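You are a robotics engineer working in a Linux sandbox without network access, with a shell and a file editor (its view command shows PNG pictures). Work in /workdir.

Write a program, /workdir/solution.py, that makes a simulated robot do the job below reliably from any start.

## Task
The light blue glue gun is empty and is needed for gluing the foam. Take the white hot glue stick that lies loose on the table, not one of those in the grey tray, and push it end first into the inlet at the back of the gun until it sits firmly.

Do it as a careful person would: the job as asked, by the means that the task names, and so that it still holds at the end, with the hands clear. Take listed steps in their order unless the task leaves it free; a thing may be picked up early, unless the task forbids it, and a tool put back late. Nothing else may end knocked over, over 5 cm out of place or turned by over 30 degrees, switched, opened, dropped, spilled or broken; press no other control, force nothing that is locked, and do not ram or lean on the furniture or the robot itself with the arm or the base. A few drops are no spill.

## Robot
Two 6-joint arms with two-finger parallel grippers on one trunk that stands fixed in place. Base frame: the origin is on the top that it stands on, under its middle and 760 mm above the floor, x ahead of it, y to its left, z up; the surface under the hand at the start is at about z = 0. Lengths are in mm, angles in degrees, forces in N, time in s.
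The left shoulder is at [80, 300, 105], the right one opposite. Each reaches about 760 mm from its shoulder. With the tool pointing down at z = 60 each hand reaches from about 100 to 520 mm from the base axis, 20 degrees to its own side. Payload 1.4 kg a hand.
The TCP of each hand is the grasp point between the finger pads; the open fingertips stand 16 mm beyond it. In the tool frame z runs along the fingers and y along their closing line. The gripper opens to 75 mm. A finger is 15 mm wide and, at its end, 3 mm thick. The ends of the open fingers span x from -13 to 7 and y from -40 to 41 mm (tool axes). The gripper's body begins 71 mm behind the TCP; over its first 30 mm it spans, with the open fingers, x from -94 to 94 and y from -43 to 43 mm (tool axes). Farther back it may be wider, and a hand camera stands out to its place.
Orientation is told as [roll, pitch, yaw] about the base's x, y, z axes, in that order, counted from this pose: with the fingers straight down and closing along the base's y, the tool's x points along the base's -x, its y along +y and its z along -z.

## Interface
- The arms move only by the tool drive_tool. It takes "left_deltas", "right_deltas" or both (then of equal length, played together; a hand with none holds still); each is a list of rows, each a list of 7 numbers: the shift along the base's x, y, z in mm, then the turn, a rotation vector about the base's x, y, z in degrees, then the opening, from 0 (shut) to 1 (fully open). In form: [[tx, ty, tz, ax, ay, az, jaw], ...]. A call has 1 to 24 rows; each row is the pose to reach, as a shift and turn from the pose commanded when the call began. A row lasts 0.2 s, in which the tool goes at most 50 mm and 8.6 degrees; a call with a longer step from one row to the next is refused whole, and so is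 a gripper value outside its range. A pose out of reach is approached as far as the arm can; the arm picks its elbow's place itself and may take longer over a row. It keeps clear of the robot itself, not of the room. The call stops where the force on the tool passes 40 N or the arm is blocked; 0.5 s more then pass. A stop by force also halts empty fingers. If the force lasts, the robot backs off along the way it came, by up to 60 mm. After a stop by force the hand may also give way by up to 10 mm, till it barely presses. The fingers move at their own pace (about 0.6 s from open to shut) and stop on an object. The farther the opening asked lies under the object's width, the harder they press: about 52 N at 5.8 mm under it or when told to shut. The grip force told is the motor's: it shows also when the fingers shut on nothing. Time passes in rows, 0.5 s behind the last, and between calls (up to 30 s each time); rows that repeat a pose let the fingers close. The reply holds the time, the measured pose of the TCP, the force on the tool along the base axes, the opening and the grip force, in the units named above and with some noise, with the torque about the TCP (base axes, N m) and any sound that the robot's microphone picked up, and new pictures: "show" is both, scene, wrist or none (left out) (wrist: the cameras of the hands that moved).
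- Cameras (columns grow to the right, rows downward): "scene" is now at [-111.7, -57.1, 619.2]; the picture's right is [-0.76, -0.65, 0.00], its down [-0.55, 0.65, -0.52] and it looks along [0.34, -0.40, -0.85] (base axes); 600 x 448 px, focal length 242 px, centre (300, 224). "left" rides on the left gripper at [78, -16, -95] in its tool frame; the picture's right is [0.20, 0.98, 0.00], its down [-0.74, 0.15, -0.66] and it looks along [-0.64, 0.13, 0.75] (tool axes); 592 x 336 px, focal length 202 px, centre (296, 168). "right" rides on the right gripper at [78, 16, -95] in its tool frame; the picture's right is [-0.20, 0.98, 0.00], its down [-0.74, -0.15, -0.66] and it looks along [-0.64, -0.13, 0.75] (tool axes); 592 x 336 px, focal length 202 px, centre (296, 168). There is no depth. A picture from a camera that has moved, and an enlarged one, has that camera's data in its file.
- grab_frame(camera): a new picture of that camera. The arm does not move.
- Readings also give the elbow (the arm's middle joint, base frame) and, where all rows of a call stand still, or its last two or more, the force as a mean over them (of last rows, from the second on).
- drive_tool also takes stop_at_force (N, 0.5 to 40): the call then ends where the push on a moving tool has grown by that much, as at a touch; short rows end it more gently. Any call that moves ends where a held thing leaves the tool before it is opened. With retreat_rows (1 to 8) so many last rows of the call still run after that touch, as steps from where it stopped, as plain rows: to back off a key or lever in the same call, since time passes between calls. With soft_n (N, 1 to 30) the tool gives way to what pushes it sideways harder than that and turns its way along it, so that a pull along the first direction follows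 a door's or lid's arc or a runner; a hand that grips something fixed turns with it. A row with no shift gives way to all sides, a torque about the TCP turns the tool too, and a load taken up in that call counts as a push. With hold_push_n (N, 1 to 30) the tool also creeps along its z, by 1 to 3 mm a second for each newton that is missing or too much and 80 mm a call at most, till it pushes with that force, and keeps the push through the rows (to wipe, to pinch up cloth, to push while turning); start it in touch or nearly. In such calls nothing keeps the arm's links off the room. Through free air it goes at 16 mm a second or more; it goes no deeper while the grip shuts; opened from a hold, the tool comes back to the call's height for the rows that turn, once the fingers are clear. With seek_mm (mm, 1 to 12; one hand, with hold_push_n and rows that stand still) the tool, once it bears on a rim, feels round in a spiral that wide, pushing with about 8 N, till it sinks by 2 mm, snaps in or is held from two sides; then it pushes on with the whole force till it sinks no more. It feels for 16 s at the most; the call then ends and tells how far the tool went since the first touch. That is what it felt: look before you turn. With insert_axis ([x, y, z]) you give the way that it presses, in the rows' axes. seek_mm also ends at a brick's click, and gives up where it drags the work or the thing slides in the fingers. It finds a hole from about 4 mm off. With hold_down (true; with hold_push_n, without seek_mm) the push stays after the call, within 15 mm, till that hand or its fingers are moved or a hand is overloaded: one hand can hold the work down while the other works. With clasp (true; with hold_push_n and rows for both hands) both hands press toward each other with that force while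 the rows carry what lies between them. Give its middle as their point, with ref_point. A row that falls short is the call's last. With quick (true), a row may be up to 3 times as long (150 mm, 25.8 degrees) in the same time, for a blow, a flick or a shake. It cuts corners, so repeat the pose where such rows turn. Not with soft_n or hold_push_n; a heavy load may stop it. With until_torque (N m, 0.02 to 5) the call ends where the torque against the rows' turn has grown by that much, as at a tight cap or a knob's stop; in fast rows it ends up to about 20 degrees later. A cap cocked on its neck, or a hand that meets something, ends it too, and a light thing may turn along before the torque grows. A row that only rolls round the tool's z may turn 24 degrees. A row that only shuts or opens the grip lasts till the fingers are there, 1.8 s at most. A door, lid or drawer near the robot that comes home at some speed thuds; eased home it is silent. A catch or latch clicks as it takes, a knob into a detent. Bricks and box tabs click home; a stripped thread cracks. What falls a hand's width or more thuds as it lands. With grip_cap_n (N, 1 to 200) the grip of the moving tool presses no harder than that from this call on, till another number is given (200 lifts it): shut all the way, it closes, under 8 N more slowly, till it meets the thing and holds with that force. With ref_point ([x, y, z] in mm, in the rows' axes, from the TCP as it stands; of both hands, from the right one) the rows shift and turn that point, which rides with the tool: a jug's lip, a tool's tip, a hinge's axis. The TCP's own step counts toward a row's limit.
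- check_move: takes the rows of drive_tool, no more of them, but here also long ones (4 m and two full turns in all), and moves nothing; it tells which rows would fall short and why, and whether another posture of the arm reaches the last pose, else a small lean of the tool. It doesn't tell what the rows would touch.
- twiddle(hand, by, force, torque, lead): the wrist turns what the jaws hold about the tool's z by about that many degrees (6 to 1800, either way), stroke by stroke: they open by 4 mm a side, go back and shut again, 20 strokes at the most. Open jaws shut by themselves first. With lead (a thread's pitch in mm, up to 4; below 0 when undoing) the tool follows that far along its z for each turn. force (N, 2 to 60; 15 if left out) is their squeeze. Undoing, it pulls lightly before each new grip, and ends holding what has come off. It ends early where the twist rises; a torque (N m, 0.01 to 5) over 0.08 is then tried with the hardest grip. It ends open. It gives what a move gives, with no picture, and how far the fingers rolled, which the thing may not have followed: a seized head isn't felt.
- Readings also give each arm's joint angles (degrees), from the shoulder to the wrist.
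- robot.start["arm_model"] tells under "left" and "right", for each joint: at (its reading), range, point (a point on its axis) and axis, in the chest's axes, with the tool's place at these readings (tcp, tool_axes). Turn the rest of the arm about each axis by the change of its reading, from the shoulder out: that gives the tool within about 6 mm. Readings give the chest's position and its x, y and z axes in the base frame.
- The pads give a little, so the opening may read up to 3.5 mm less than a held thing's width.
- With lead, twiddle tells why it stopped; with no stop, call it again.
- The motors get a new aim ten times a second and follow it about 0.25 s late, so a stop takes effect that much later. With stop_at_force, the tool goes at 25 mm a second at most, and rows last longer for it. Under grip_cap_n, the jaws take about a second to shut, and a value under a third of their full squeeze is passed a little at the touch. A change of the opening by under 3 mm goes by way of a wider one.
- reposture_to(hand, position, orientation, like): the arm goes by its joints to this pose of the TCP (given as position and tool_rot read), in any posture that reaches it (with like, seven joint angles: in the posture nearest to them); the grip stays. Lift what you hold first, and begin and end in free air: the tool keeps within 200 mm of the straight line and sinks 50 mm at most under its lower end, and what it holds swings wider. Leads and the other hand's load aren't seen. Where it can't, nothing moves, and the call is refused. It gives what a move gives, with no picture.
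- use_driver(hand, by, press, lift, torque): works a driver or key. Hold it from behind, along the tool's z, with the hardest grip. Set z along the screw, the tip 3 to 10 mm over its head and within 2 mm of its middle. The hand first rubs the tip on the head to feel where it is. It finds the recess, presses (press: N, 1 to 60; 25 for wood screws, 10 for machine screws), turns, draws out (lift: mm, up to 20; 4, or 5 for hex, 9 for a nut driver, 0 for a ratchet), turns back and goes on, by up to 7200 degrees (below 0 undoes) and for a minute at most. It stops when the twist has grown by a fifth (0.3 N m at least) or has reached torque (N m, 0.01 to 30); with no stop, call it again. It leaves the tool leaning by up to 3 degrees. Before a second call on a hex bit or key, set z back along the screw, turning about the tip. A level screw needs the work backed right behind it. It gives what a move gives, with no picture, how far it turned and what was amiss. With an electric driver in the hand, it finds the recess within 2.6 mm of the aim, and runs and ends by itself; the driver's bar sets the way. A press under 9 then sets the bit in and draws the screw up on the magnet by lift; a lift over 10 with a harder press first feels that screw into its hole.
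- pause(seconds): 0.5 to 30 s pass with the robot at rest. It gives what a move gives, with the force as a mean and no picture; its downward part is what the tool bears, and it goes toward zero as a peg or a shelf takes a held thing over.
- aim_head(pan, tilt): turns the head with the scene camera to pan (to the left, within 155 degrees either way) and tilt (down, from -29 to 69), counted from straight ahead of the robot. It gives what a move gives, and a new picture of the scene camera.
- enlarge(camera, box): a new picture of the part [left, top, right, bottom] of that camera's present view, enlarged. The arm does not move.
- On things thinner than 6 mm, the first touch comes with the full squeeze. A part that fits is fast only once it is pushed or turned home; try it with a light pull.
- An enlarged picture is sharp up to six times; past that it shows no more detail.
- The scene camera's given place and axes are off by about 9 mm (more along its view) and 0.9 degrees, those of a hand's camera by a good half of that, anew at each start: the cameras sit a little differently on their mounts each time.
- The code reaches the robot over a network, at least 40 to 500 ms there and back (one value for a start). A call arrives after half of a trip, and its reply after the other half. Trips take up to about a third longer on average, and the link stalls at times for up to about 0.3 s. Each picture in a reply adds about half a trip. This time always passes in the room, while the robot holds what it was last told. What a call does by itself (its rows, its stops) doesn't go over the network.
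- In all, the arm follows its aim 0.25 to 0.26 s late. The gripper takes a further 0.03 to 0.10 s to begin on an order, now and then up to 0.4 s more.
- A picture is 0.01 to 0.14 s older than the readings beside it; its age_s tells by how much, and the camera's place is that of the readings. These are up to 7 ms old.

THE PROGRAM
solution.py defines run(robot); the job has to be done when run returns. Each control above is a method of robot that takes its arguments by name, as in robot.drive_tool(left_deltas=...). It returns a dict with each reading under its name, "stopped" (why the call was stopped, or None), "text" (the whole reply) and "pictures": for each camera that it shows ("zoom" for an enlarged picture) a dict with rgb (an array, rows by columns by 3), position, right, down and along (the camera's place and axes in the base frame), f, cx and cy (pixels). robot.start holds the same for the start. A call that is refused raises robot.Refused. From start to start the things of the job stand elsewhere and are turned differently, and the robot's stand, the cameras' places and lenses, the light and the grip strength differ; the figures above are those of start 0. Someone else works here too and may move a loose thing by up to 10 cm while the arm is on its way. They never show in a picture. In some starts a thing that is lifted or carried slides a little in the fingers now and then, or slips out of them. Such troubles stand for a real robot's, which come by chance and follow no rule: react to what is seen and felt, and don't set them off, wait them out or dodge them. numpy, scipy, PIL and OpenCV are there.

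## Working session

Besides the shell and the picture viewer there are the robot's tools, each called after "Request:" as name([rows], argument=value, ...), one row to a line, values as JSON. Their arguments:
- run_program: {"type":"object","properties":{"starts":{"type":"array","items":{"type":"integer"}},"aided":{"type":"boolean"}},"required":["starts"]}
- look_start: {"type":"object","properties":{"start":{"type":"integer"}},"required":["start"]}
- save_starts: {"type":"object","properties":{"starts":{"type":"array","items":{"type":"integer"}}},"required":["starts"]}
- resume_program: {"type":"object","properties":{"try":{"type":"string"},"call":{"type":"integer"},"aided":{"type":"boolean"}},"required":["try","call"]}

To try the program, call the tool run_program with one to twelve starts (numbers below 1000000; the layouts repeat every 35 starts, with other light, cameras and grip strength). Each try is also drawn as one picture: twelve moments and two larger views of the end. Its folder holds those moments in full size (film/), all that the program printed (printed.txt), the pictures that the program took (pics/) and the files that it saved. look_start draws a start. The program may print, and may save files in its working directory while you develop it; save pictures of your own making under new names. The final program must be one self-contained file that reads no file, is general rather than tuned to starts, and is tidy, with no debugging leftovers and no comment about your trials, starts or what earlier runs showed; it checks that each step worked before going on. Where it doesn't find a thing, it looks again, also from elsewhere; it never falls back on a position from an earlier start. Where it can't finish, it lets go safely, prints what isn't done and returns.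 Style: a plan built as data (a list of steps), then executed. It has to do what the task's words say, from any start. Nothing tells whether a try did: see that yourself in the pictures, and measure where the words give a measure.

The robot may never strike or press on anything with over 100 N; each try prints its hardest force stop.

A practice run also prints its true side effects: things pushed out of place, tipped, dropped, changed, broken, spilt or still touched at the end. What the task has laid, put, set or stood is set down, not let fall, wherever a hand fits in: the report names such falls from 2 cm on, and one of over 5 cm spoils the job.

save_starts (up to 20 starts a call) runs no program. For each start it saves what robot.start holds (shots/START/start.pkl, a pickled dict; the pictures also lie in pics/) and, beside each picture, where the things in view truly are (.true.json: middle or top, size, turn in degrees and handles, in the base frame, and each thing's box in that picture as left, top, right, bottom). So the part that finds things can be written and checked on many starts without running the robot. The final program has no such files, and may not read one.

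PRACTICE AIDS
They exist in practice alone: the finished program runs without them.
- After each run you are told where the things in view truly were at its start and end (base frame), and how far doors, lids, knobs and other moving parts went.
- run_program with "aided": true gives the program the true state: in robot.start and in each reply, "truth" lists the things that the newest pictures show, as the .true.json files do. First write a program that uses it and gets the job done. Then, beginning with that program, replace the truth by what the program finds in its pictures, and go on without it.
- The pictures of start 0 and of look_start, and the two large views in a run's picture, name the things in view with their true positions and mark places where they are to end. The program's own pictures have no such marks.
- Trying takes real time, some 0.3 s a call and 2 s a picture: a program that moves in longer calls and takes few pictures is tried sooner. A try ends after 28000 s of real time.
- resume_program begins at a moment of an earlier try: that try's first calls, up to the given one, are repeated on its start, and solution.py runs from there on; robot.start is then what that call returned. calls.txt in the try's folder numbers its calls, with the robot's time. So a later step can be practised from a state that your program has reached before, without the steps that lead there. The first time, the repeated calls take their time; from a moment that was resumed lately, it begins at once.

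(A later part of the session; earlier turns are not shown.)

```bash
cd /workdir && cat fine.py
```

```text
from gunfit import *
def rim_points(pic, pose, every=2.0):
    """Points along the gun's visible outline: in the gun's frame, in the picture, and the outward normals."""
    hulls, found = outline(pic, pose), []
    for k, part in enumerate(GUN_SHELL):
        uv = project(pic, pose[0] + part @ pose[1].T)
        ring = cv2.convexHull(uv.astype(np.float32), returnPoints=False)[:, 0]
        ring = np.append(ring, ring[0])
        run = np.append(0, np.cumsum(np.linalg.norm(np.diff(uv[ring], axis=0), axis=1)))
        at = np.arange(0, run[-1], every * scale_at(pic, pose[0]))
        i = np.searchsorted(run, at, 'right') - 1
        share = ((at - run[i]) / (run[i + 1] - run[i]))[:, None]
        points = part[ring[i]] * (1 - share) + part[ring[i + 1]] * share
        along = unit(uv[ring[i + 1]] - uv[ring[i]])
        here = project(pic, pose[0] + points @ pose[1].T)
        keep = inside(pic, here, 4) & (outline_distance([hulls[1 - k]], here) > 1.5 * scale_at(pic, pose[0]))
        found.append(np.hstack([points, here, along[:, ::-1] * [1, -1]])[keep])
    found = np.vstack(found)
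    return found[:, :3], found[:, 3:5], found[:, 5:]


def scale_at(pic, point):
    """Pixels to the millimetre at a point."""
    return pic['f'] / max((point - pic['position']) @ pic['along'], 30.0)


def peak(values):
    """Place of each row's maximum, to a fraction of a sample, and its height."""
    i = np.clip(values.argmax(1), 1, values.shape[1] - 2)
    a, b, c = (values[np.arange(len(i)), i + k] for k in (-1, 0, 1))
    return i + np.clip(0.5 * (a - c) / np.minimum(a - 2 * b + c, -1e-9), -1, 1), b


def moved(pose, x, about=(45, 0, -15)):
    axes = Rot.from_rotvec(x[3:], degrees=True).as_matrix() @ pose[1]
    return pose[0] + (pose[1] - axes) @ about + x[:3], axes


def shift_onto_gun(pic, pose, reach):
    """The pose shifted across the view to where its silhouette covers the most blue."""
    shrink = max(1, int(scale_at(pic, pose[0]) * 1.5))
    mask = gun_masks(pic)[1]
    h, w = np.array(mask.shape) // shrink
    blue = cv2.resize(mask[:h * shrink, :w * shrink].astype(np.float32), (w, h), interpolation=cv2.INTER_AREA) - 0.2
    pad = int(reach * scale_at(pic, pose[0]) / shrink) + 1
    match = cv2.matchTemplate(silhouette(pic, pose, shrink, pad).astype(np.float32), blue, cv2.TM_CCORR)
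    shift = (pad - np.array(cv2.minMaxLoc(match)[3])) * shrink / scale_at(pic, pose[0])
    return pose[0] + shift[0] * pic['right'] + shift[1] * pic['down'], pose[1]


def refine_gun(pic, pose, reach=40):
    """The gun's pose as this camera sees it, fitted to the edge of the blue: (share of the outline found, pose)."""
    start = shift_onto_gun(pic, pose, reach) if reach else pose
    blue, body = (mask.astype(np.float32) for mask in gun_masks(pic))
    rgb = cv2.GaussianBlur(pic['rgb'].astype(np.float32), (0, 0), 0.8)
    tint, x, share = rgb[..., 1] - rgb[..., 0], np.zeros(6), 0.0
    for span in (10, 7, 4, 2.5, 1.5, 1.5):
        points, uv, normal = rim_points(pic, moved(start, x))
        if len(points) < 20:
            return 0.0, pose
        px = scale_at(pic, start[0])
        gap = int(max(4, 2.0 * px))
        steps = np.arange(-int(2 * span * px) - gap - 2, int(2 * span * px) + gap + 3) / 2
        across = uv[:, None] + steps[None, :, None] * normal[:, None]
        fall = np.clip(-np.gradient(sample(tint, across), axis=1), 0, None)
        gain = fall[:, gap:-gap] * sample(body, across[:, :-2 * gap]) * (1 - sample(blue, across[:, 2 * gap:]))
        where, height = peak(gain * np.exp(-0.5 * (steps[gap:-gap] / (span * px)) ** 2))
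        ok = height > 0.4
        if ok.sum() < 15:
            return 0.0, pose
        edge = uv + (steps[gap] + where / 2)[:, None] * normal

        def misfit(x):
            origin, axes = moved(start, x)
            off = ((project(pic, origin + points[ok] @ axes.T) - edge[ok]) * normal[ok]).sum(1) / px
            return np.append(off / (0.15 * span), x / [10, 10, 10, 2.5, 2.5, 2.5] * 0.7)

        for _ in range(6):
            r = misfit(x)
            weight = np.append(1 / np.sqrt(1 + r[:-6] ** 2), [3.0] * 6)
            slope = np.stack([misfit(x + 0.01 * d) - r for d in np.eye(6)], 1) / 0.01
            x = x - np.linalg.lstsq(slope * weight[:, None], r * weight, rcond=None)[0]
        share = (np.abs(misfit(x)[:-6]) * 0.15 * span < max(0.5, 0.8 / px)).sum() / len(points)
    return float(share), moved(start, x)


def stick_sides(pic, a, b, reach, lean, balls=NOTHING):
    """The stick's long edges near the line from a to b, but for what spheres hide: (score, middles at a and b, width)."""
    length = np.linalg.norm(b - a)
    way = (b - a) / length
    side = unit(np.cross(way, a - pic['position']))
    cell = max(0.1, 0.5 / scale_at(pic, (a + b) / 2))
    s = np.arange(-length / 2, length / 2, 1.0)
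    points = (a + b) / 2 + s[:, None] * way
    s = s[inside(pic, project(pic, points), 4) & (view_past(balls, pic['position'], points) > 0)]
    if len(s) < 12:
        return 0.0, np.array([a, b]), 2 * STICK_R
    extra = STICK_R + 3 + length / 2 * np.tan(np.radians(lean))
    t = np.arange(-reach - extra, reach + extra, cell)
    uv = project(pic, (a + b) / 2 + s[:, None, None] * way + t[None, :, None] * side)
    strip = ndi.uniform_filter1d(sample(log_colour(pic, 0.7), uv), 3, axis=0)
    seen = inside(pic, uv, 2)
    blur = max(0.3, 1.2 / scale_at(pic, (a + b) / 2))
    slope = ndi.gaussian_filter1d(strip, blur / cell, axis=1, order=1) * blur / cell * 2.5
    rise = slope[..., 2] + (slope[..., 2] - slope[..., 0])
    edges = [np.tanh((np.maximum(k * rise, 0) + 0.4 * np.maximum(-k * rise, 0)) / 0.15) * seen for k in (1, -1)]
    pale = np.clip((strip.min(2) - np.log(60)) / 0.4, 0, 1)
    rows, best = np.arange(len(s))[:, None], (0.0,)
    half = np.arange(int(0.88 * STICK_R / cell), int(1.14 * STICK_R / cell) + 1)
    middles = np.nonzero(np.abs(t) <= reach)[0]
    for tilt in np.tan(np.radians(np.arange(-lean, lean + 0.01, 0.5))):
        cols = np.clip(np.arange(len(t)) + np.round(s * tilt / cell).astype(int)[:, None], 0, len(t) - 1)
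        low, high, light = (e[rows, cols].mean(0) for e in (*edges, pale))
        score = np.sqrt(low[middles[:, None] - half] * high[middles[:, None] + half]) * light[middles, None]
        i, j = np.unravel_index(score.argmax(), score.shape)
        if score[i, j] > best[0]:
            best = (float(score[i, j]), t[middles[i]], half[j] * cell, tilt)
    if not best[0]:
        return 0.0, np.array([a, b]), 2 * STICK_R
    fit, near = np.array(best[1:]), np.arange(-int(max(0.9, 2 * blur) / cell), int(max(0.9, 2 * blur) / cell) + 1)
    rows, terms = np.vstack([rows, rows]), np.array([(1, k, along) for k in (-1, 1) for along in s])
    for _ in range(2):
        cols = np.clip(np.round((terms @ fit - t[0]) / cell).astype(int)[:, None] + near, 0, len(t) - 1)
        where, height = peak(np.abs(rise[rows, cols]) * seen[rows, cols])
        at = t[cols[:, 0]] + where * cell
        for _ in range(5):
            weight = np.tanh(height / 0.15) / np.sqrt(1 + ((at - terms @ fit) / 0.2) ** 2) + 1e-3
            fit = np.linalg.lstsq(np.vstack([terms * weight[:, None], Y]), np.append(at * weight, STICK_R), rcond=None)[0]
    return best[0], np.array([a, b]) + np.outer(fit[0] + fit[2] * length * np.array([-0.5, 0.5]), side), 2 * fit[1]


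def stick_end(pic, body, end, short, long):
    """Where the stick ends, up to so much short of or beyond the expected end: (score, distance beyond it)."""
    way, view = unit(end - body), unit(end - pic['position'])
    side = unit(np.cross(way, view))
    stretch = 1 / max(0.4, np.linalg.norm(np.cross(way, view)))
    bulge = 0.85 * STICK_R * abs(way @ view) * stretch
    s, t = bulge + np.arange(-short - 9 * stretch, long + 9 * stretch, 0.25 * stretch), np.arange(-5.5, 5.6, 0.5)
    uv = project(pic, end + s[:, None, None] * way + t[None, :, None] * side)
    strip = sample(log_colour(pic, 0.7), uv)
    strip = 2 * strip[..., 2] - strip[..., 0]
    smooth = ndi.uniform_filter1d(strip, 5, axis=0)
    sides = np.tanh(np.minimum(np.abs(smooth[:, 2] - smooth[:, 6]), np.abs(smooth[:, -3] - smooth[:, -7])) / 0.12)
    across = np.tanh(np.abs(ndi.gaussian_filter1d(strip[:, 7:-7], 2, axis=0, order=1)) * 5 / 0.3).mean(1)
    before, after = (ndi.uniform_filter1d(np.roll(sides, k), 24) for k in (18, -18))
    score = (before - after + across) * (s - bulge >= -short) * (s - bulge <= long) * inside(pic, uv[:, 11], 6)
    return float(score.max() / 2), s[score.argmax()] - bulge


def stick_line(pic, ends, reach, lean, slip, balls=NOTHING, sure=0.5):
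    """The stick as it is seen near two ends, of which the first is its tip, give or take slip: (ends or None, width)."""
    inset = 2 + slip / 2
    score, line, width = stick_sides(pic, ends[0] - inset * unit(ends[0] - ends[1]), ends[1], reach, lean, balls)
    if score < sure or not 5 < width < 9.2:
        return None, width
    way = unit(line[0] - line[1])
    tip = line[0] + inset * way
    score, beyond = stick_end(pic, line[1], tip, slip, slip) if slip else (0, 0)
    believed = score > max(sure, 0.5) + min(0.025 * abs(beyond), 0.17)
    return np.array([tip + believed * beyond * way, line[1]]), width


def lying_stick(pic, ends, reach, lean=8):
    """Measures a stick that lies about between two ends: (score of its sides, of each end, the ends, the width)."""
    middle, way = ends.mean(0), unit(ends[1] - ends[0])
    score, line, width = stick_sides(pic, middle - 42 * way, middle + 42 * way, reach, lean)
    a, b = on_plane(pic, project(pic, line), middle[2])
    ends = (a + b) / 2 + np.outer([-0.5, 0.5], STICK_LEN * unit(b - a))
    found = [stick_end(pic, ends[1 - k], ends[k], reach + 8, reach + 8) for k in (0, 1)]
    scores, beyond = np.array(found).T
    return score, scores, ends + np.outer(beyond * [-1, 1], unit(b - a)), width


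def loose_stick_score(pic, ends, reach, lean=8):
    """How much the thing about between two ends is like a glue stick that lies on the bare table: (score, ends)."""
    sides, tips, ends, width = lying_stick(pic, ends, reach, lean)
    way, along = unit(ends[1] - ends[0]), np.linspace(*ends, 30)[2:-2]
    colour = sample(log_colour(pic), project(pic, along + np.outer([0, -8, 8], np.cross(Z, way))[:, None]))
    warm = np.median(colour[..., 0] - colour[..., 2], axis=1)
    bare = np.clip((warm[1:].max() - warm[0]) / 0.06 + 0.3, 0, 1) * np.clip((warm[1:].max() + 0.05) / 0.1, 0, 1)
    length = np.clip(1.6 - abs(np.linalg.norm(ends[1] - ends[0]) - STICK_LEN) / 12, 0.3, 1)
    thick = np.clip(2.2 - abs(width - 2 * STICK_R - 0.1) / 0.7, 0, 1)
    return float(sides * bare * length * thick * np.clip(0.4 + tips.mean(), 0, 1)), ends


def clutter(pic, points):
    """At points of the table: how little it looks like bare wood, and how dark it is, each from 0 to 1."""
    colour = log_colour(pic)
    warm, light = colour[..., 0] - colour[..., 2], colour[..., 0]
    wood = np.percentile(warm, 75)
    uv = project(pic, points)
    rows = uv.reshape(-1, uv.shape[-2], 2)
    other = np.clip((wood - sample(warm, rows)) / 0.1 - 1, 0, 1).reshape(uv.shape[:-1])
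    dark = np.clip((np.median(light[warm >= wood]) - sample(light, rows)) / 0.3 - 1.3, 0, 1).reshape(uv.shape[:-1])
    return other * inside(pic, uv), dark * inside(pic, uv)


def crossing(sightings, tip, way, reach, lean):
    """Tip and way of a stick, in the gun's frame, that best fit its sightings (eye, line) and what was expected.

    The last of the sightings tells where it ends."""
    planes = [(eye, unit(np.cross(*(line - eye))), back) for eye, line in sightings for back in (5, 40)]
    eye, line = sightings[-1]
    planes.append((eye, unit(np.cross(planes[-1][1], line[0] - eye)), 0))
    rows = [[*normal, *(-back * normal[1:])] for _, normal, back in planes]
    values = [(eye - tip + back * way) @ normal for eye, normal, back in planes]
    doubt = np.array([reach, reach, reach, np.radians(lean), np.radians(lean)])
    change = np.linalg.lstsq(np.vstack([rows, np.diag(0.25 / doubt)]), np.append(values, np.zeros(5)), rcond=None)[0]
    return tip + change[:3], unit(way + [0, *change[3:]])


FINGER_END = np.array([4.0, 2.4, 16.0])  # a finger's front corner, its y counted from the pad
FINGER_OUTLINES = ([(-22, 29), (-1.5, 0), (2, 0.5), (6.3, 10.7), (9, 32)], [(2, 35), (-2, 9), (-2, 1), (2, 0), (21, 29)])


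def camera_by_fingers(pic, gap):
    """Where a hand's camera really sits, from the open fingertips in a picture posed in the tool frame."""
    light = np.log(cv2.GaussianBlur(pic['rgb'].astype(np.float32).mean(2), (0, 0), 0.6) + 12)
    near = np.sign(pic['position'][1])
    corners = np.array([(FINGER_END + gap / 2 * Y) * [1, s, 1] for s in (-near, near)])
    expected = project(pic, corners)
    grid = np.stack(np.meshgrid(np.arange(-30, 30, 0.5), np.arange(-24, 24, 0.5)), -1)
    found = []
    for at, line in zip(expected, np.array(FINGER_OUTLINES)):
        score = 0
        for a, b in zip(line, line[1:]):
            out = 1.7 * unit((b - a)[::-1] * [1, -1])
            for point in np.linspace(a, b, int(np.linalg.norm(b - a) / 2) + 3)[1:-1]:
                there, here = (sample(light, at + grid + (point + k * out) * [near, 1]) for k in (1, -1))
                score = score + np.tanh((there - here) / 0.5) / (1 + point[1] / 30)
        tops = np.argwhere(score == ndi.maximum_filter(score, 9))
        found.append(sorted(((score[i, j], *(at + grid[i, j])) for i, j in tops), reverse=True)[:5])
    best = (0.0, pic['position'])
    for pair in ((a, b) for a in found[0] for b in found[1]):
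        across = np.eye(3) - np.einsum('ni,nj->nij', *[rays(pic, np.array(pair)[:, 1:])] * 2)
        eye = np.linalg.solve(across.sum(0), np.einsum('nij,nj->i', across, corners))
        miss = np.linalg.norm(np.einsum('nij,nj->ni', across, corners - eye))
        score = min(pair[0][0], pair[1][0]) / 28
        if miss < 3 and np.linalg.norm(eye - pic['position']) < 35 and score > best[0]:
            best = (score, eye)
    return best


def posed_in(pose, pic):
    """The picture with its camera's place and axes told in another frame."""
    return {**pic, 'position': within(pose, pic['position']), **{k: pic[k] @ pose[1] for k in ('right', 'down', 'along')}}


def posed_by(pose, pic):
    """The reverse of posed_in."""
    return {**pic, 'position': place(pose, pic['position']), **{k: pose[1] @ pic[k] for k in ('right', 'down', 'along')}}
```

```bash
cd /workdir && cat plan.py dev.py
```

```text
from fine import *
# ---------------------------------------------------------------- choosing poses and ways
CAMERA_AT = {'left': np.array([78, -16, -95.0]), 'right': np.array([78, 16, -95.0])}
PICK_POINT = np.array([-2, 0, 12.0])  # where the fingers pinch a stick that lies on the table
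PUSH_POINT = np.array([-2, 0, 3.0])  # where they pinch it to push it home
FREE_DEPTH, SEATED_DEPTH = 28.0, 42.0  # this far the stick slides in with no force, and this far it can be pushed
STANDOFF = 35.0  # the tip is first brought this far behind the inlet
SLANT_COSTS = {-16: 1.3, -8: 0.25, 0: 0, 8: 0.05, 16: 0.25, 22: 0.55}  # by the stick's slant in the fingers
FEED_ROLLS = np.arange(-110, 111, 10.0)
MAST = np.array([(-0.15 * z, 0, z, 18) for z in range(70, 400, 20)])
GUN_BODY = np.array([(x, 0, 2, 20) for x in range(14, 90, 14)] + [(20 - k * 3, 0, -30 - k * 15, 20) for k in range(5)])
GUN_PARTS = np.array([(104, 0, 0, 12), (121, 0, 0, 8), (50, 0, -30, 12), (56, 0, -48, 12), (-18, 0, -92, 12),
                      (104, 22, -20, 10), (104, -22, -20, 10), (122, 32, -27, 10), (122, -32, -27, 10)])
FINGER_BALLS, LINK_BALLS, ARM_BALLS = 24, 14, 52
Viewpoints = namedtuple('Viewpoints', 'cost position axes eyes q balls')


def balls_at(pose, balls):
    return np.column_stack([place(pose, balls[:, :3]), balls[:, 3]])


def stick_balls(tip, way):
    return np.array([(*(tip - k * way), 6) for k in np.linspace(4, STICK_LEN - 4, 8)])


def hand_balls(side, gap):
    """Spheres (x, y, z, radius) that fill the hand, in the tool frame; the fingers come first."""
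    fingers = [(x, s * (gap / 2 + y), z, r) for s in (1, -1)
               for z, y, r, xs in ((9, 2, 7, (-2,)), (-5, 4, 9, (-3, -15)), (-20, 8, 11, (-5, -22, -38)),
                                   (-38, 12, 14, (-8, -30, -52)), (-55, 16, 16, (-10, -42, -75))) for x in xs]
    palm = [(x, y, -82, 21) for x in (-12, -45, -78) for y in (-26, 0, 26)]
    camera = CAMERA_AT[side]
    return np.array(fingers + palm + [(-44, 0, -108, 34), (-44, 0, -135, 34), (5, 0, -110, 16),
                                      (40, camera[1] / 2, -108, 14), (80, camera[1], -105, 26)])


def arm_balls(side, q, gap, load=NOTHING):
    """Spheres that fill hand, load and arm at these joint angles; the last five are the upper arm and its foot."""
    position, axes, (shoulder, elbow, wrist, knuckle, motor) = forward(side, q)
    hand = np.vstack([hand_balls(side, gap), load])
    links = [(motor, 40), (knuckle, 40), ((wrist + knuckle) / 2, 38)]
    links += [(wrist + (elbow - wrist) * k, 42 + 16 * k) for k in np.linspace(0, 1, 6)]
    links += [(elbow + (shoulder - elbow) * k, 42) for k in (0.25, 0.5, 0.75, 1)] + [(0 * shoulder + BASE[side] - 60 * Z, 50)]
    centres = np.concatenate([position[..., None, :] + hand[:, :3] @ np.swapaxes(axes, -1, -2),
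                              np.stack([c for c, _ in links], -2)], -2)
    radii = np.append(hand[:, 3], [r for _, r in links])
    return np.concatenate([centres, np.broadcast_to(radii[:, None], centres.shape[:-1] + (1,))], -1)


def both_ways(balls, shift):
    """The other arm's spheres with a margin, and again shifted to where the readings, which keep the arms apart, have them."""
    return np.vstack([balls + [0, 0, 0, 15], balls + [*shift, 5]])


def room_of_each(a, b):
    """How far each sphere of one set is from the nearest of another."""
    p, q = a[..., :3], b[..., :3]
    square = (p * p).sum(-1)[..., :, None] + (q * q).sum(-1)[..., None, :] - 2 * p @ np.swapaxes(q, -1, -2)
    return (np.sqrt(np.maximum(square, 0)) - b[..., None, :, 3]).min(-1, initial=500) - a[..., 3]


def room_between(a, b):
    return room_of_each(a, b).min(-1)


def room_around(balls, things, floor):
    """How far each moving sphere of an arm stays from the table, the mast, the work space's sides, its foot and things."""
    x, y, z, r = np.moveaxis(balls[..., :-2, :], -1, 0)
    mast = np.hypot(x + 0.15 * z, y) - np.where(z - r < 50, 48, 25)
    room = np.minimum.reduce([z - floor, mast, np.maximum(500 - np.abs(y), z - 190), 700 - x]) - r
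    hand = balls.shape[-2] - LINK_BALLS
    room[..., :hand] = np.minimum(room[..., :hand], room_of_each(balls[..., :hand, :], balls[..., -5:, :]))
    return np.minimum(room, room_of_each(balls[..., :-2, :], things))


def short_of(value, enough):
    """A cost that is nil where the value is ample and grows steeply as it runs out."""
    lack = np.maximum(0, 1 - value / enough)
    return lack ** 2 + 5 * np.maximum(0, lack - 0.9)


def pose_cost(arm, poses, gap, things, tried, floor=10):
    """The cost of candidate pose sequences (arrays of positions and axes), and the arm's spheres for each pose.

    A sequence costs more if it begins much like one of the (side, pose) that were tried before."""
    cost, filled = 0, []
    things = np.vstack([things, both_ways(arm_balls(OTHER[arm.side], PARKED, 75), arm.drift), MAST + [*arm.drift, 0]])
    for pose in poses:
        filled.append(arm_balls(arm.side, inverse(arm.side, *pose)[0], gap))
        margin, room = inverse(arm.side, *arm.as_read(pose))[1], room_around(filled[-1], things, floor).min(-1)
        cost = np.maximum(cost, 3 * short_of(margin, 20) + 3 * short_of(room, 25))
    for position, axes in (pose for side, pose in tried if side == arm.side):
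        cost = cost + np.exp(-((poses[0][0] - position) ** 2).sum(-1) / 1600 - ((poses[0][1] - axes) ** 2).sum((-1, -2)) / 0.2)
    return cost, filled


def slanted(degrees):
    """A way in the plane of the finger pads: 0 is the tool's x, 90 its z, 180 its -x."""
    return turn(-Y, degrees) @ X


def along_bore(gun, point, way, roll, x):
    """Tool poses that put a point of the tool at x on the gun's axis, with a way of the tool along the axis."""
    side = unit(np.cross(np.cross(way, Y), way)) * np.where(way[..., :1] < 0, -1, 1)
    axes = gun[1] @ turn(X, np.asarray(roll) + 180.0) @ np.stack([way, side, np.cross(way, side)], -2)
    return place(gun, x * X) - axes @ point, axes


def angle_about_bore(gun, eyes):
    at = within(gun, eyes)
    return np.degrees(np.arctan2(at[..., 1], at[..., 2]))


def rate_feeding(arm, gun, tip, way, tried):
    """For each of the rolls about the gun's axis, the cost for this hand to feed the stick in, and its spheres."""
    far, near, deep = (along_bore(gun, tip, way, FEED_ROLLS, x) for x in (-STANDOFF, -5, FREE_DEPTH))
    cost, filled = pose_cost(arm, [far, near, deep, shifted(deep, -45 * Z)], 8, balls_at(gun, GUN_BODY[3:]), tried)
    return cost + 0.3 * (FEED_ROLLS / 90) ** 2, filled[1]


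def lying_frame(tip, tail):
    """A frame at the tip of a lying stick, with x along it and z up."""
    return tip, turn(Z, heading_of(tip - tail))


def standing_in_way(pic, balls):
    """How likely it is that something on the table reaches up to one of the spheres."""
    bottoms = balls[..., :3] - balls[..., 3:] * Z
    covered = np.min([clutter(pic, bottoms * [1, 1, share])[0] for share in (0, 0.5, 1)], 0)
    return 1 - np.prod(1 - 0.3 * covered * np.clip(1 - bottoms[..., 2] / 85, 0, 1), -1)


def choose_pick(arms, ends, gun, pic, tried):
    """The best way to pick the stick up and feed it in: (cost, hand, the ends with the tip first, pose)."""
    spares, rolls = (g.ravel() for g in np.meshgrid([-4, 0, 4, 8.0], [0, -8, 8, -16, 16, -24, 24.0]))
    things = balls_at(gun, np.vstack([GUN_BODY, GUN_PARTS]))
    prints = np.array([(x, s * y, 0) for x in range(-14, 15, 2) for y in (7, 10, 13, 16) for s in (1, -1)])
    best = []
    for arm, slant in product(arms, SLANT_COSTS):
        outs = spares + np.clip(arm.lens['position'][0] - 28, 44, 48)  # so that its camera sees past the tip
        feeding = rate_feeding(arm, gun, PICK_POINT + 48 * slanted(slant), slanted(slant), tried)[0].min()
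        for line in (ends, ends[::-1]):
            frame = lying_frame(*line)
            grip = along_bore(frame, PICK_POINT, slanted(slant), rolls, -outs[:, None])
            cost, filled = pose_cost(arm, [grip, (grip[0] + 50 * Z, grip[1])], 22, things, tried, floor=-40)
            other, dark = clutter(pic, place(frame, prints - outs[:, None, None] * X))
            cost += feeding + 1.5 * other.mean(-1) + 12 * dark.mean(-1) + 3 * standing_in_way(pic, filled[0][:, 2:-LINK_BALLS])
            cost += 2 * (rolls / 24) ** 2 + 0.3 * (spares / 8) ** 2 + SLANT_COSTS[slant]
            best.append((cost.min(), arm, line, tuple(v[cost.argmin()] for v in grip)))
    return min(best, key=lambda each: each[0])


def viewpoints(side, lens, points, gap, load):
    """Reachable poses from which this hand's camera looks down at the points, each with a cost."""
    bearing, height, roll, distance, raised, aside = np.random.default_rng(0).uniform(
        [0, 28, 0, 180, 8, -25], [360, 85, 360, 460, 28, 25], (24000, 6)).T
    aim = turn(Z, bearing) @ turn(Y, 90 + height) @ turn(Z, roll)
    axes, eyes = aim @ turn(X, aside) @ turn(Y, raised), points.mean(0) - aim[..., 2] * distance[:, None]
    position = eyes - axes @ CAMERA_AT[side]
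    q, margin = inverse(side, position, axes)
    position, axes, eyes, distance, q, margin = (v[margin > 3] for v in (position, axes, eyes, distance, q, margin))
    balls, local = arm_balls(side, q, gap, load), (points - position[:, None]) @ axes
    uv = project(lens, local)
    border = np.minimum(uv, lens['rgb'].shape[1::-1] - uv).min(-1)
    own = np.vstack([hand_balls(side, gap)[:-2], load])
    past_hand = view_past(own, CAMERA_AT[side], local.reshape(-1, 3)).reshape(border.shape)
    cost = (short_of(margin, 10) + 5 * short_of(room_around(balls, NOTHING, 40).min(-1), 40) + distance / 900
            + (2 * short_of(np.maximum(border, 0), 55) + short_of(np.maximum(past_hand + 4, 0), 20)).max(-1))
    return Viewpoints(*(v[cost < cost.min(initial=99) + 1.5] for v in (cost, position, axes, eyes, q, balls)))


def hidden(balls, eyes, points):
    """A cost for the points that lie behind the spheres, as seen from each eye."""
    return 3 * np.mean([short_of(np.maximum(view_past(balls, eyes.reshape(-1, 3), p) + 5, 0), 16) for p in points], 0)


def obstructed(views, points, things):
    """The cost of viewpoints for coming near things, or for looking through the other arm."""
    return 5 * short_of(room_between(views.balls, things), 40) + hidden(things[:ARM_BALLS], views.eyes, points)


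def holding_poses(gun):
    """Pinches across the barrel's upper half, at several places, the fingers leaning about the gun's y."""
    x, lean, facing = (g.ravel() for g in np.meshgrid([45, 58, 70.0], np.arange(-45, 61, 7.5), [0, 180.0]))
    axes = gun[1] @ turn(Y, 180.0 - lean) @ turn(Z, facing)
    return place(gun, np.outer(x, X) + 3 * Z) - 4 * axes[..., 2], axes


def choose_team(holder, pusher, holds, gun, depth, tried):
    """The best of the holds on the gun, with a pose for the other hand to pinch the stick: (cost, hold, push)."""
    slants, rolls = (g.ravel() for g in np.meshgrid(np.arange(-10, 191, 10.0), np.arange(-180, 180, 10.0)))
    pushes = along_bore(gun, PUSH_POINT, slanted(slants), rolls, depth - STICK_LEN + 18)
    pushed_home = pushes[0] + (SEATED_DEPTH + 8 - depth) * gun[1][:, 0], pushes[1]
    body = balls_at(gun, GUN_BODY)
    hold_cost, held = pose_cost(holder, [holds, shifted(holds, -60 * Z)], 45, balls_at(gun, GUN_PARTS), tried, floor=-5)
    hold_cost += 3 * short_of(room_between(held[0][:, FINGER_BALLS:], body), 15) + 0.3 * (holds[1][..., 2] @ gun[1][:, 0]) ** 2
    push_cost, pushed = pose_cost(pusher, [pushes, pushed_home, shifted(pushes, -45 * Z)], 20, body, tried)
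    push_cost += 0.3 * np.cos(np.radians(slants)) ** 2
    i, j = np.argsort(hold_cost)[:30], np.argsort(push_cost)[:120]
    apart = np.minimum(*(room_between(held[0][i][:, None], p[j][None]) for p in pushed[1:]))
    cost = hold_cost[i][:, None] + push_cost[j] + 3 * short_of(apart, 50)
    a, b = np.unravel_index(cost.argmin(), cost.shape)
    return cost[a, b], tuple(v[i[a]] for v in holds), tuple(v[j[b]] for v in pushes)


def find_way(side, start, goal, gap, things, load, clearance):
    """Joint angles from start to goal that keep clear of things, by the shortest chain of random stations; or None."""
    both = np.array([start, goal])
    ends, (positions, axes, _) = arm_balls(side, both, gap, load), forward(side, both)
    room_at_ends = room_around(ends, things, 20)
    least_margin = min(1, inverse(side, positions, axes)[1].min()) - 0.01

    def free(q):
        balls = arm_balls(side, q, gap, load)
        from_ends = np.linalg.norm(balls[:, None, :-2, :3] - ends[:, :-2, :3], axis=-1)
        needed = np.minimum(clearance, (room_at_ends - 3 + 0.15 * from_ends).min(1))
        in_reach = inverse(side, *forward(side, q)[:2])[1] >= least_margin
        return in_reach & (room_around(balls, things, 20) >= needed).all(-1)

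    chance = np.random.default_rng(clearance)
    stations = (chance.dirichlet([0.5, 0.5, 0.3], (400, 1)) * np.array([start, goal, PARKED]).T).sum(-1)
    stations += chance.normal(size=(400, 6)) * chance.uniform(2, 30, (400, 1))
    nearby = inverse(side, positions + chance.uniform([-60, -60, 0], [60, 60, 90], (15, 2, 3)), axes)[0]
    stations = np.clip(np.vstack([*nearby, stations]), LOWEST + 4, HIGHEST - 4)
    stations = np.vstack([start, goal, PARKED, stations[free(stations)][:170]])
    apart = np.linalg.norm((stations[:, None] - stations) * [1, 1, 1, 0.6, 0.5, 0.3], axis=-1)
    length, legs = apart + 5, {}
    for _ in range(1500):
        following = dijkstra(length, indices=1, return_predecessors=True)[1]
        path, a = [], 0
        while following[a] >= 0 and np.isfinite(length[a, following[a]]):
            b = following[a]
            if (a, b) not in legs:
                legs[a, b] = np.linspace(stations[a], stations[b], int(apart[a, b] / 3) + 2)[1:]
                if not free(legs[a, b]).all():
                    length[a, b] = length[b, a] = np.inf
                    break
            path, a = path + [legs[a, b]], b
        if a == 1:
            return np.vstack(path)
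        if following[0] < 0:
            break
    return None
# ---------------------------------------------------------------- development tracing
import pickle, time, os, traceback
np.set_printoptions(precision=1, suppress=True, linewidth=200)
DEV = dict(n=0, calls=0, job=None, truth={}, t0=time.time())
def _pt(u): return tuple(int(x) for x in np.clip((np.array(u)-.5)*16,-1e6,1e6))
def _save(im, tag):
    DEV['n'] += 1
    if DEV.get('step') in ('feed it in', 'put its tip into the inlet') and DEV['calls'] - DEV['c0'] > 16 and DEV['n'] % 13 > 3: return
    cv2.putText(im, f"{DEV['calls']} {tag}", (4,16), 0, .5, (255,0,0), 1, cv2.LINE_AA)
    cv2.imwrite(f"ov{DEV['n']:03d}_{tag.split()[0]}.jpg", im[...,::-1])
def _line(im, pic, a, b, col, r):
    side = unit(np.cross(b-a, a-pic['position']))
    for k in (-1,1): cv2.line(im, _pt(project(pic,a+k*r*side)), _pt(project(pic,b+k*r*side)), col, 1, cv2.LINE_AA, 4)
def _wrap(name, show, owner=None):
    old = getattr(owner, name) if owner else globals()[name]
    def new(*a, **k):
        r = old(*a, **k)
        try: show(r, *a, **k)
        except Exception: traceback.print_exc()
        return r
    setattr(owner, name, new) if owner else globals().__setitem__(name, new)
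def _gun(r, pic, pose, reach=40):
    im = pic['rgb'].copy()
    for p, c in ((pose,(0,0,255)), (r[1],(255,0,0))):
        for h in outline(pic, p): cv2.polylines(im, [np.clip((h-.5)*16,-1e6,1e6).astype(np.int32)], True, c, 1, cv2.LINE_AA, 4)
    _save(im, f'gun {r[0]:.2f}'); print(f"    #{DEV['n']} gun share {r[0]:.2f} shift", r[1][0]-pose[0], 'turn', turn_between(pose[1], r[1][1]))
def _sides(r, pic, a, b, reach, lean, balls=None):
    im = pic['rgb'].copy(); _line(im, pic, a, b, (0,0,255), 0); _line(im, pic, *r[1], (0,255,0), 4.5)
    _save(im, f'sides {r[0]:.2f}'); print(f"    #{DEV['n']} sides {r[0]:.2f} off", np.linalg.norm(r[1]-[a,b],axis=1), f'w {r[2]:.1f}', f'len {np.linalg.norm(b-a):.0f}')
_wrap('refine_gun', _gun); _wrap('stick_sides', _sides)
_wrap('stick_end', lambda r,*a: print(f'    end {r[0]:.2f} {r[1]:.1f}'))
_wrap('loose_stick_score', lambda r,*a: print(f'    loose {r[0]:.2f}', r[1].ravel()))
_wrap('fit_standing_gun', lambda r,*a: print(f'    standing {r[0]:.2f}', r[1][0], round(heading_of(r[1][1][:,0]))))
_wrap('camera_by_fingers', lambda r,p,g: print(f'    mount {r[0]:.2f}', r[1]-p['position']))
_wrap('choose_pick', lambda r,*a: print('    pick', round(float(r[0]),1), r[1].side[0], round(float(np.degrees(np.arcsin(unit(r[2][0]-r[2][1])@r[3][1][:,2])))), round(float(np.linalg.norm(r[2][0]-place(r[3],PICK_POINT)))), round(float(np.degrees(np.arcsin(r[3][1][2,1]))))))
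_wrap('choose_team', lambda r,h,p,*a: print('    team', round(r[0],1), h.side, inverse(h.side,*h.as_read(r[1]))[0].round(), inverse(p.side,*p.as_read(r[2]))[0].round()))
_wrap('choose_feeding', lambda r,j: print('    view', r[0], [('hand' if p else 'head', round(float(angle_about_bore(j.gun, e))), round(float(unit(j.gun[0]-e) @ j.gun[1][:,0]),2)) for p in r[1:] for e in [j.head['position'] if p is None else place(p, CAMERA_AT[OTHER[j.feeder.side]])]]))
_wrap('gauge_stick', lambda r,j,s: print('    out', round(float((j.feeder.stick[0]-PICK_POINT)@j.feeder.stick[1]),1)))
def _cands(r, pic, centre, half, **k):
    if half < 210:
        _save(pic['rgb'].copy(), 'spot'); print(f"    #{DEV['n']} spot", [(round(s,2), (p-centre)[:2].round().tolist(), h) for s,p,h in r[:3]])
_wrap('stick_candidates', _cands)
_wrap('find_way', lambda r,s,a,b,*x: print('    way', s, a.round(), b.round(), None if r is None else len(r)))
_wrap('sight_stick', lambda r,j,*a: print(f'  stick off 0 tip', held_line(j)[0], 'way', np.degrees(held_line(j)[1][1:]), _true()))
_wrap('creep', lambda r,j,*a: print('  creep', np.array(r), held_line(j)[0], _true()))
_wrap('correct', lambda r,s,*a: print('    bias', s.side, s.drift, turn_between(np.eye(3), s.skew)), Arm)
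_wrap('grip', lambda r,s,*a,**k: print('    grip', s.side, a[0], r, 'at', s.pose()[0]), Arm)
def _true():
    t = DEV['truth']; s = ' '.join(f"{k} {np.hstack(v).astype(int).tolist()}" for k, v in t.items())
    if 'gun' in t and 'stick' in t and t['stick'][2] > 60:
        g = standing(np.array(t['gun'][0]) - 15.1 * flat(t['gun'][1]), t['gun'][1]); s += f" in-gun {within(g, t['stick']) + 50 * X} D {91.5 - np.linalg.norm(np.array(DEV.get('goal', 0)) - t['stick']):.1f}"
    return s
def _call(r, job, control, **k):
    DEV['calls'] += 1
    for t in r.get('truth', []):
        if t['name'] == 'glue gun': DEV['truth']['gun'] = (t['centre'], t.get('yaw'), t.get('tilt'))
        if t['name'] == 'glue gun inlet': DEV['goal'] = t['top']
        if t['name'] == 'hot glue stick' and not 6.5 < t['centre'][2] < 8: DEV['truth']['stick'] = t['centre']
    extra = [l for l in r['text'].split('\n') if any(w in l.lower() for w in ('reach','sound','stopped','click','thud','hear'))]
    if extra and control == 'drive_tool': print('    !', DEV['calls'], [e[:110] for e in extra])
_wrap('call', _call, Job)
def _stepped(step, i):
    def act(job):
        DEV['job'] = job; DEV['step'] = step.name; DEV['c0'] = DEV['calls']
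        print(f"== {step.name} (call {DEV['calls']}, t {job.reading['time']}, real {time.time()-DEV['t0']:.0f})", _true())
        robot, job.robot = job.robot, None
        pickle.dump((i, job), open(f"job{DEV['calls']}.pkl", 'wb')); job.robot = robot
        step.act(job)
    return step._replace(act=act)
import sys, types
_m = sys.modules['devstate'] = types.ModuleType('devstate'); _m.Job, _m.Arm = Job, Arm
Job.__module__ = Arm.__module__ = 'devstate'
_wrap('measure_depth', lambda r,*a: print('  depth', int(r[0]), None if r[1] is None else round(float(r[1]),1), _true()))
PLAN = [_stepped(s, i) for i, s in enumerate(PLAN)]
def _push(r, s, *a, **k):
    j = s.job
    if DEV.get('step') == 'pick the stick up' and s.pose()[0][2] < 32: print('    down', s.pose()[0], s.told('wrist_force'))
    if DEV.get('step') == 'push the stick home' and s is j.pusher:
        G = j.gun[1]; print('    push', within(j.gun, s.pose()[0]), 'F', s.told('wrist_force') @ G, 'H', within(j.gun, j.holder.pose()[0]), s.gap())
_wrap('move', _push, Arm)
def restore(robot, folder, call):
    i, job = pickle.load(open(f'/workdir/runs/{folder}/job{call}.pkl', 'rb'))
    job.robot = robot; DEV['calls'] = call
    if 'left_position' in robot.start: job.reading = robot.start
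    return i, job
_print = print
_log = []
def print(*a):
    _log.append(' '.join(map(str, a))); open('log.txt', 'a').write(_log[-1] + '\n')
    if _log[-1].startswith(('Could', 'Not', 'Done')): _print(_log[-1])
```

```bash
cd /workdir; ls runs | tail -40 | tr '\n' ' '; d=$(ls -d runs/037_* | head -1); echo $d; ls $d | head -30 | tr '\n' ' '; ls $d/pics | head -30 | tr '\n' ' '; head -30 $d/calls.txt | cut -c1-150; cat dv.py; cat pk2.py | head -40
```

```text
037_start109 037_start110 037_start114 037_start119 037_start125 037_start128 037_start129 037_start130 037_start137 037_start139 038_start139 038_start141 038_start143 038_start146 038_start148 038_start150 038_start152 038_start73 039_start153 039_start155 039_start157 039_start158 039_start160 039_start163 039_start166 039_start169 040_start158 040_start70001 040_start70005 040_start70009 040_start70012 040_start70023 040_start70030 040_start70033 041_start158 041_start70002 041_start70005 041_start70009 041_start70020 041_start70028 runs/037_start105
calls.txt film film.png job0.pkl job101.pkl job103.pkl job11.pkl job120.pkl job127.pkl job133.pkl job137.pkl job2.pkl job27.pkl job34.pkl job4.pkl job46.pkl job8.pkl log.txt ov001_gun.jpg ov002_sides.jpg ov003_spot.jpg ov004_sides.jpg ov005_sides.jpg ov006_sides.jpg ov007_sides.jpg ov008_gun.jpg ov009_sides.jpg ov010_gun.jpg ov011_sides.jpg ov012_gun.jpg 000_left.json 000_left.png 000_right.json 000_right.png 000_scene.json 000_scene.png 004_left.json 004_left.png 005_right.json 005_right.png 006_scene.json 006_scene.png 007_zoom.json 007_zoom.png 008_zoom.json 008_zoom.png 009_zoom.json 009_zoom.png 010_scene.json 010_scene.png 011_zoom.json 011_zoom.png 012_zoom.json 012_zoom.png 015_zoom.json 015_zoom.png 019_zoom.json 019_zoom.png 023_zoom.json 023_zoom.png 1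 3.1 s drive_tool
2 6.3 s drive_tool
3 6.7 s grab_frame
4 7.3 s grab_frame
5 9.1 s aim_head
6 9.7 s enlarge
7 10.8 s enlarge
8 11.9 s enlarge
9 13.6 s aim_head
10 14.2 s enlarge
11 17.1 s enlarge
12 24.1 s drive_tool
13 24.5 s enlarge
14 29.3 s drive_tool
15 30.6 s drive_tool
16 30.9 s enlarge
17 32.4 s drive_tool
18 33.7 s drive_tool
19 35.0 s drive_tool
20 35.3 s enlarge
21 36.8 s drive_tool
22 38.1 s drive_tool
23 40.2 s drive_tool
24 41.7 s drive_tool
25 43.4 s drive_tool
26 45.3 s drive_tool
27 45.7 s enlarge
28 49.2 s drive_tool
29 49.6 s enlarge
30 50.3 s enlarge
from fine import *
import json,pickle,time,glob
from PIL import Image
def load(f):
    j=json.load(open(f[:-4]+'.json')); p={k:(np.array(v) if isinstance(v,list) else v) for k,v in j.items()}; p['rgb']=np.array(Image.open(f).convert('RGB')); return p
def pt(u): return tuple(int(x) for x in np.clip((np.array(u)-.5)*16,-1e6,1e6))
def draw_gun(im,pic,pose,col=(255,0,0)):
    for h in outline(pic,pose): cv2.polylines(im,[np.clip((h-.5)*16,-1e6,1e6).astype(np.int32)],True,col,1,cv2.LINE_AA,4)
    a=np.radians(np.arange(0,360,15))
    for r in (4,7): cv2.polylines(im,[np.clip((project(pic,pose[0]+np.stack([0*a,r*np.cos(a),r*np.sin(a)],1)@pose[1].T)-.5)*16,-1e6,1e6).astype(np.int32)],True,(255,255,0),1,cv2.LINE_AA,4)
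def draw_line(im,pic,a,b,col=(0,255,0),r=0):
    side=unit(np.cross(b-a,a-pic['position']))
    for k in((-1,1) if np.any(r) else (0,)):
        rr=np.broadcast_to(r,2)
        cv2.line(im,pt(project(pic,a+k*rr[0]*side)),pt(project(pic,b+k*rr[1]*side)),col,1,cv2.LINE_AA,4)
def sheet(ims,cols,name='my/m.png',k=1):
    h=max(i.shape[0] for i in ims); w=max(i.shape[1] for i in ims); n=-(-len(ims)//cols)
    M=np.zeros((h*n,w*cols,3),np.uint8)
    for j,i in enumerate(ims): M[j//cols*h:j//cols*h+i.shape[0],j%cols*w:j%cols*w+i.shape[1]]=i
    if k!=1: M=cv2.resize(M,None,fx=k,fy=k,interpolation=cv2.INTER_AREA)
    cv2.imwrite(name,M[...,::-1])
def label(im,s): cv2.putText(im,s,(4,16),0,.5,(255,0,0),1,cv2.LINE_AA)
import sys,glob,re
from PIL import Image
# usage: pk2.py cols scale run:n ...
cols,k=int(sys.argv[1]),float(sys.argv[2])
fs=[f for a in sys.argv[3:] for f in glob.glob(f'runs/{a.split(":")[0]}/ov{int(a.split(":")[1]):03d}_*')]
ims=[Image.open(f) for f in fs]; w=max(i.width for i in ims); rows=[ims[i:i+cols] for i in range(0,len(ims),cols)]
hs=[max(i.height for i in r) for r in rows]; M=Image.new('RGB',(w*cols,sum(hs))); y=0
for r,h in zip(rows,hs):
    for j,i in enumerate(r): M.paste(i,(j*w,y))
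    y+=h
M.resize((int(M.width*k),int(M.height*k)),Image.LANCZOS).save('my/m.png')
```

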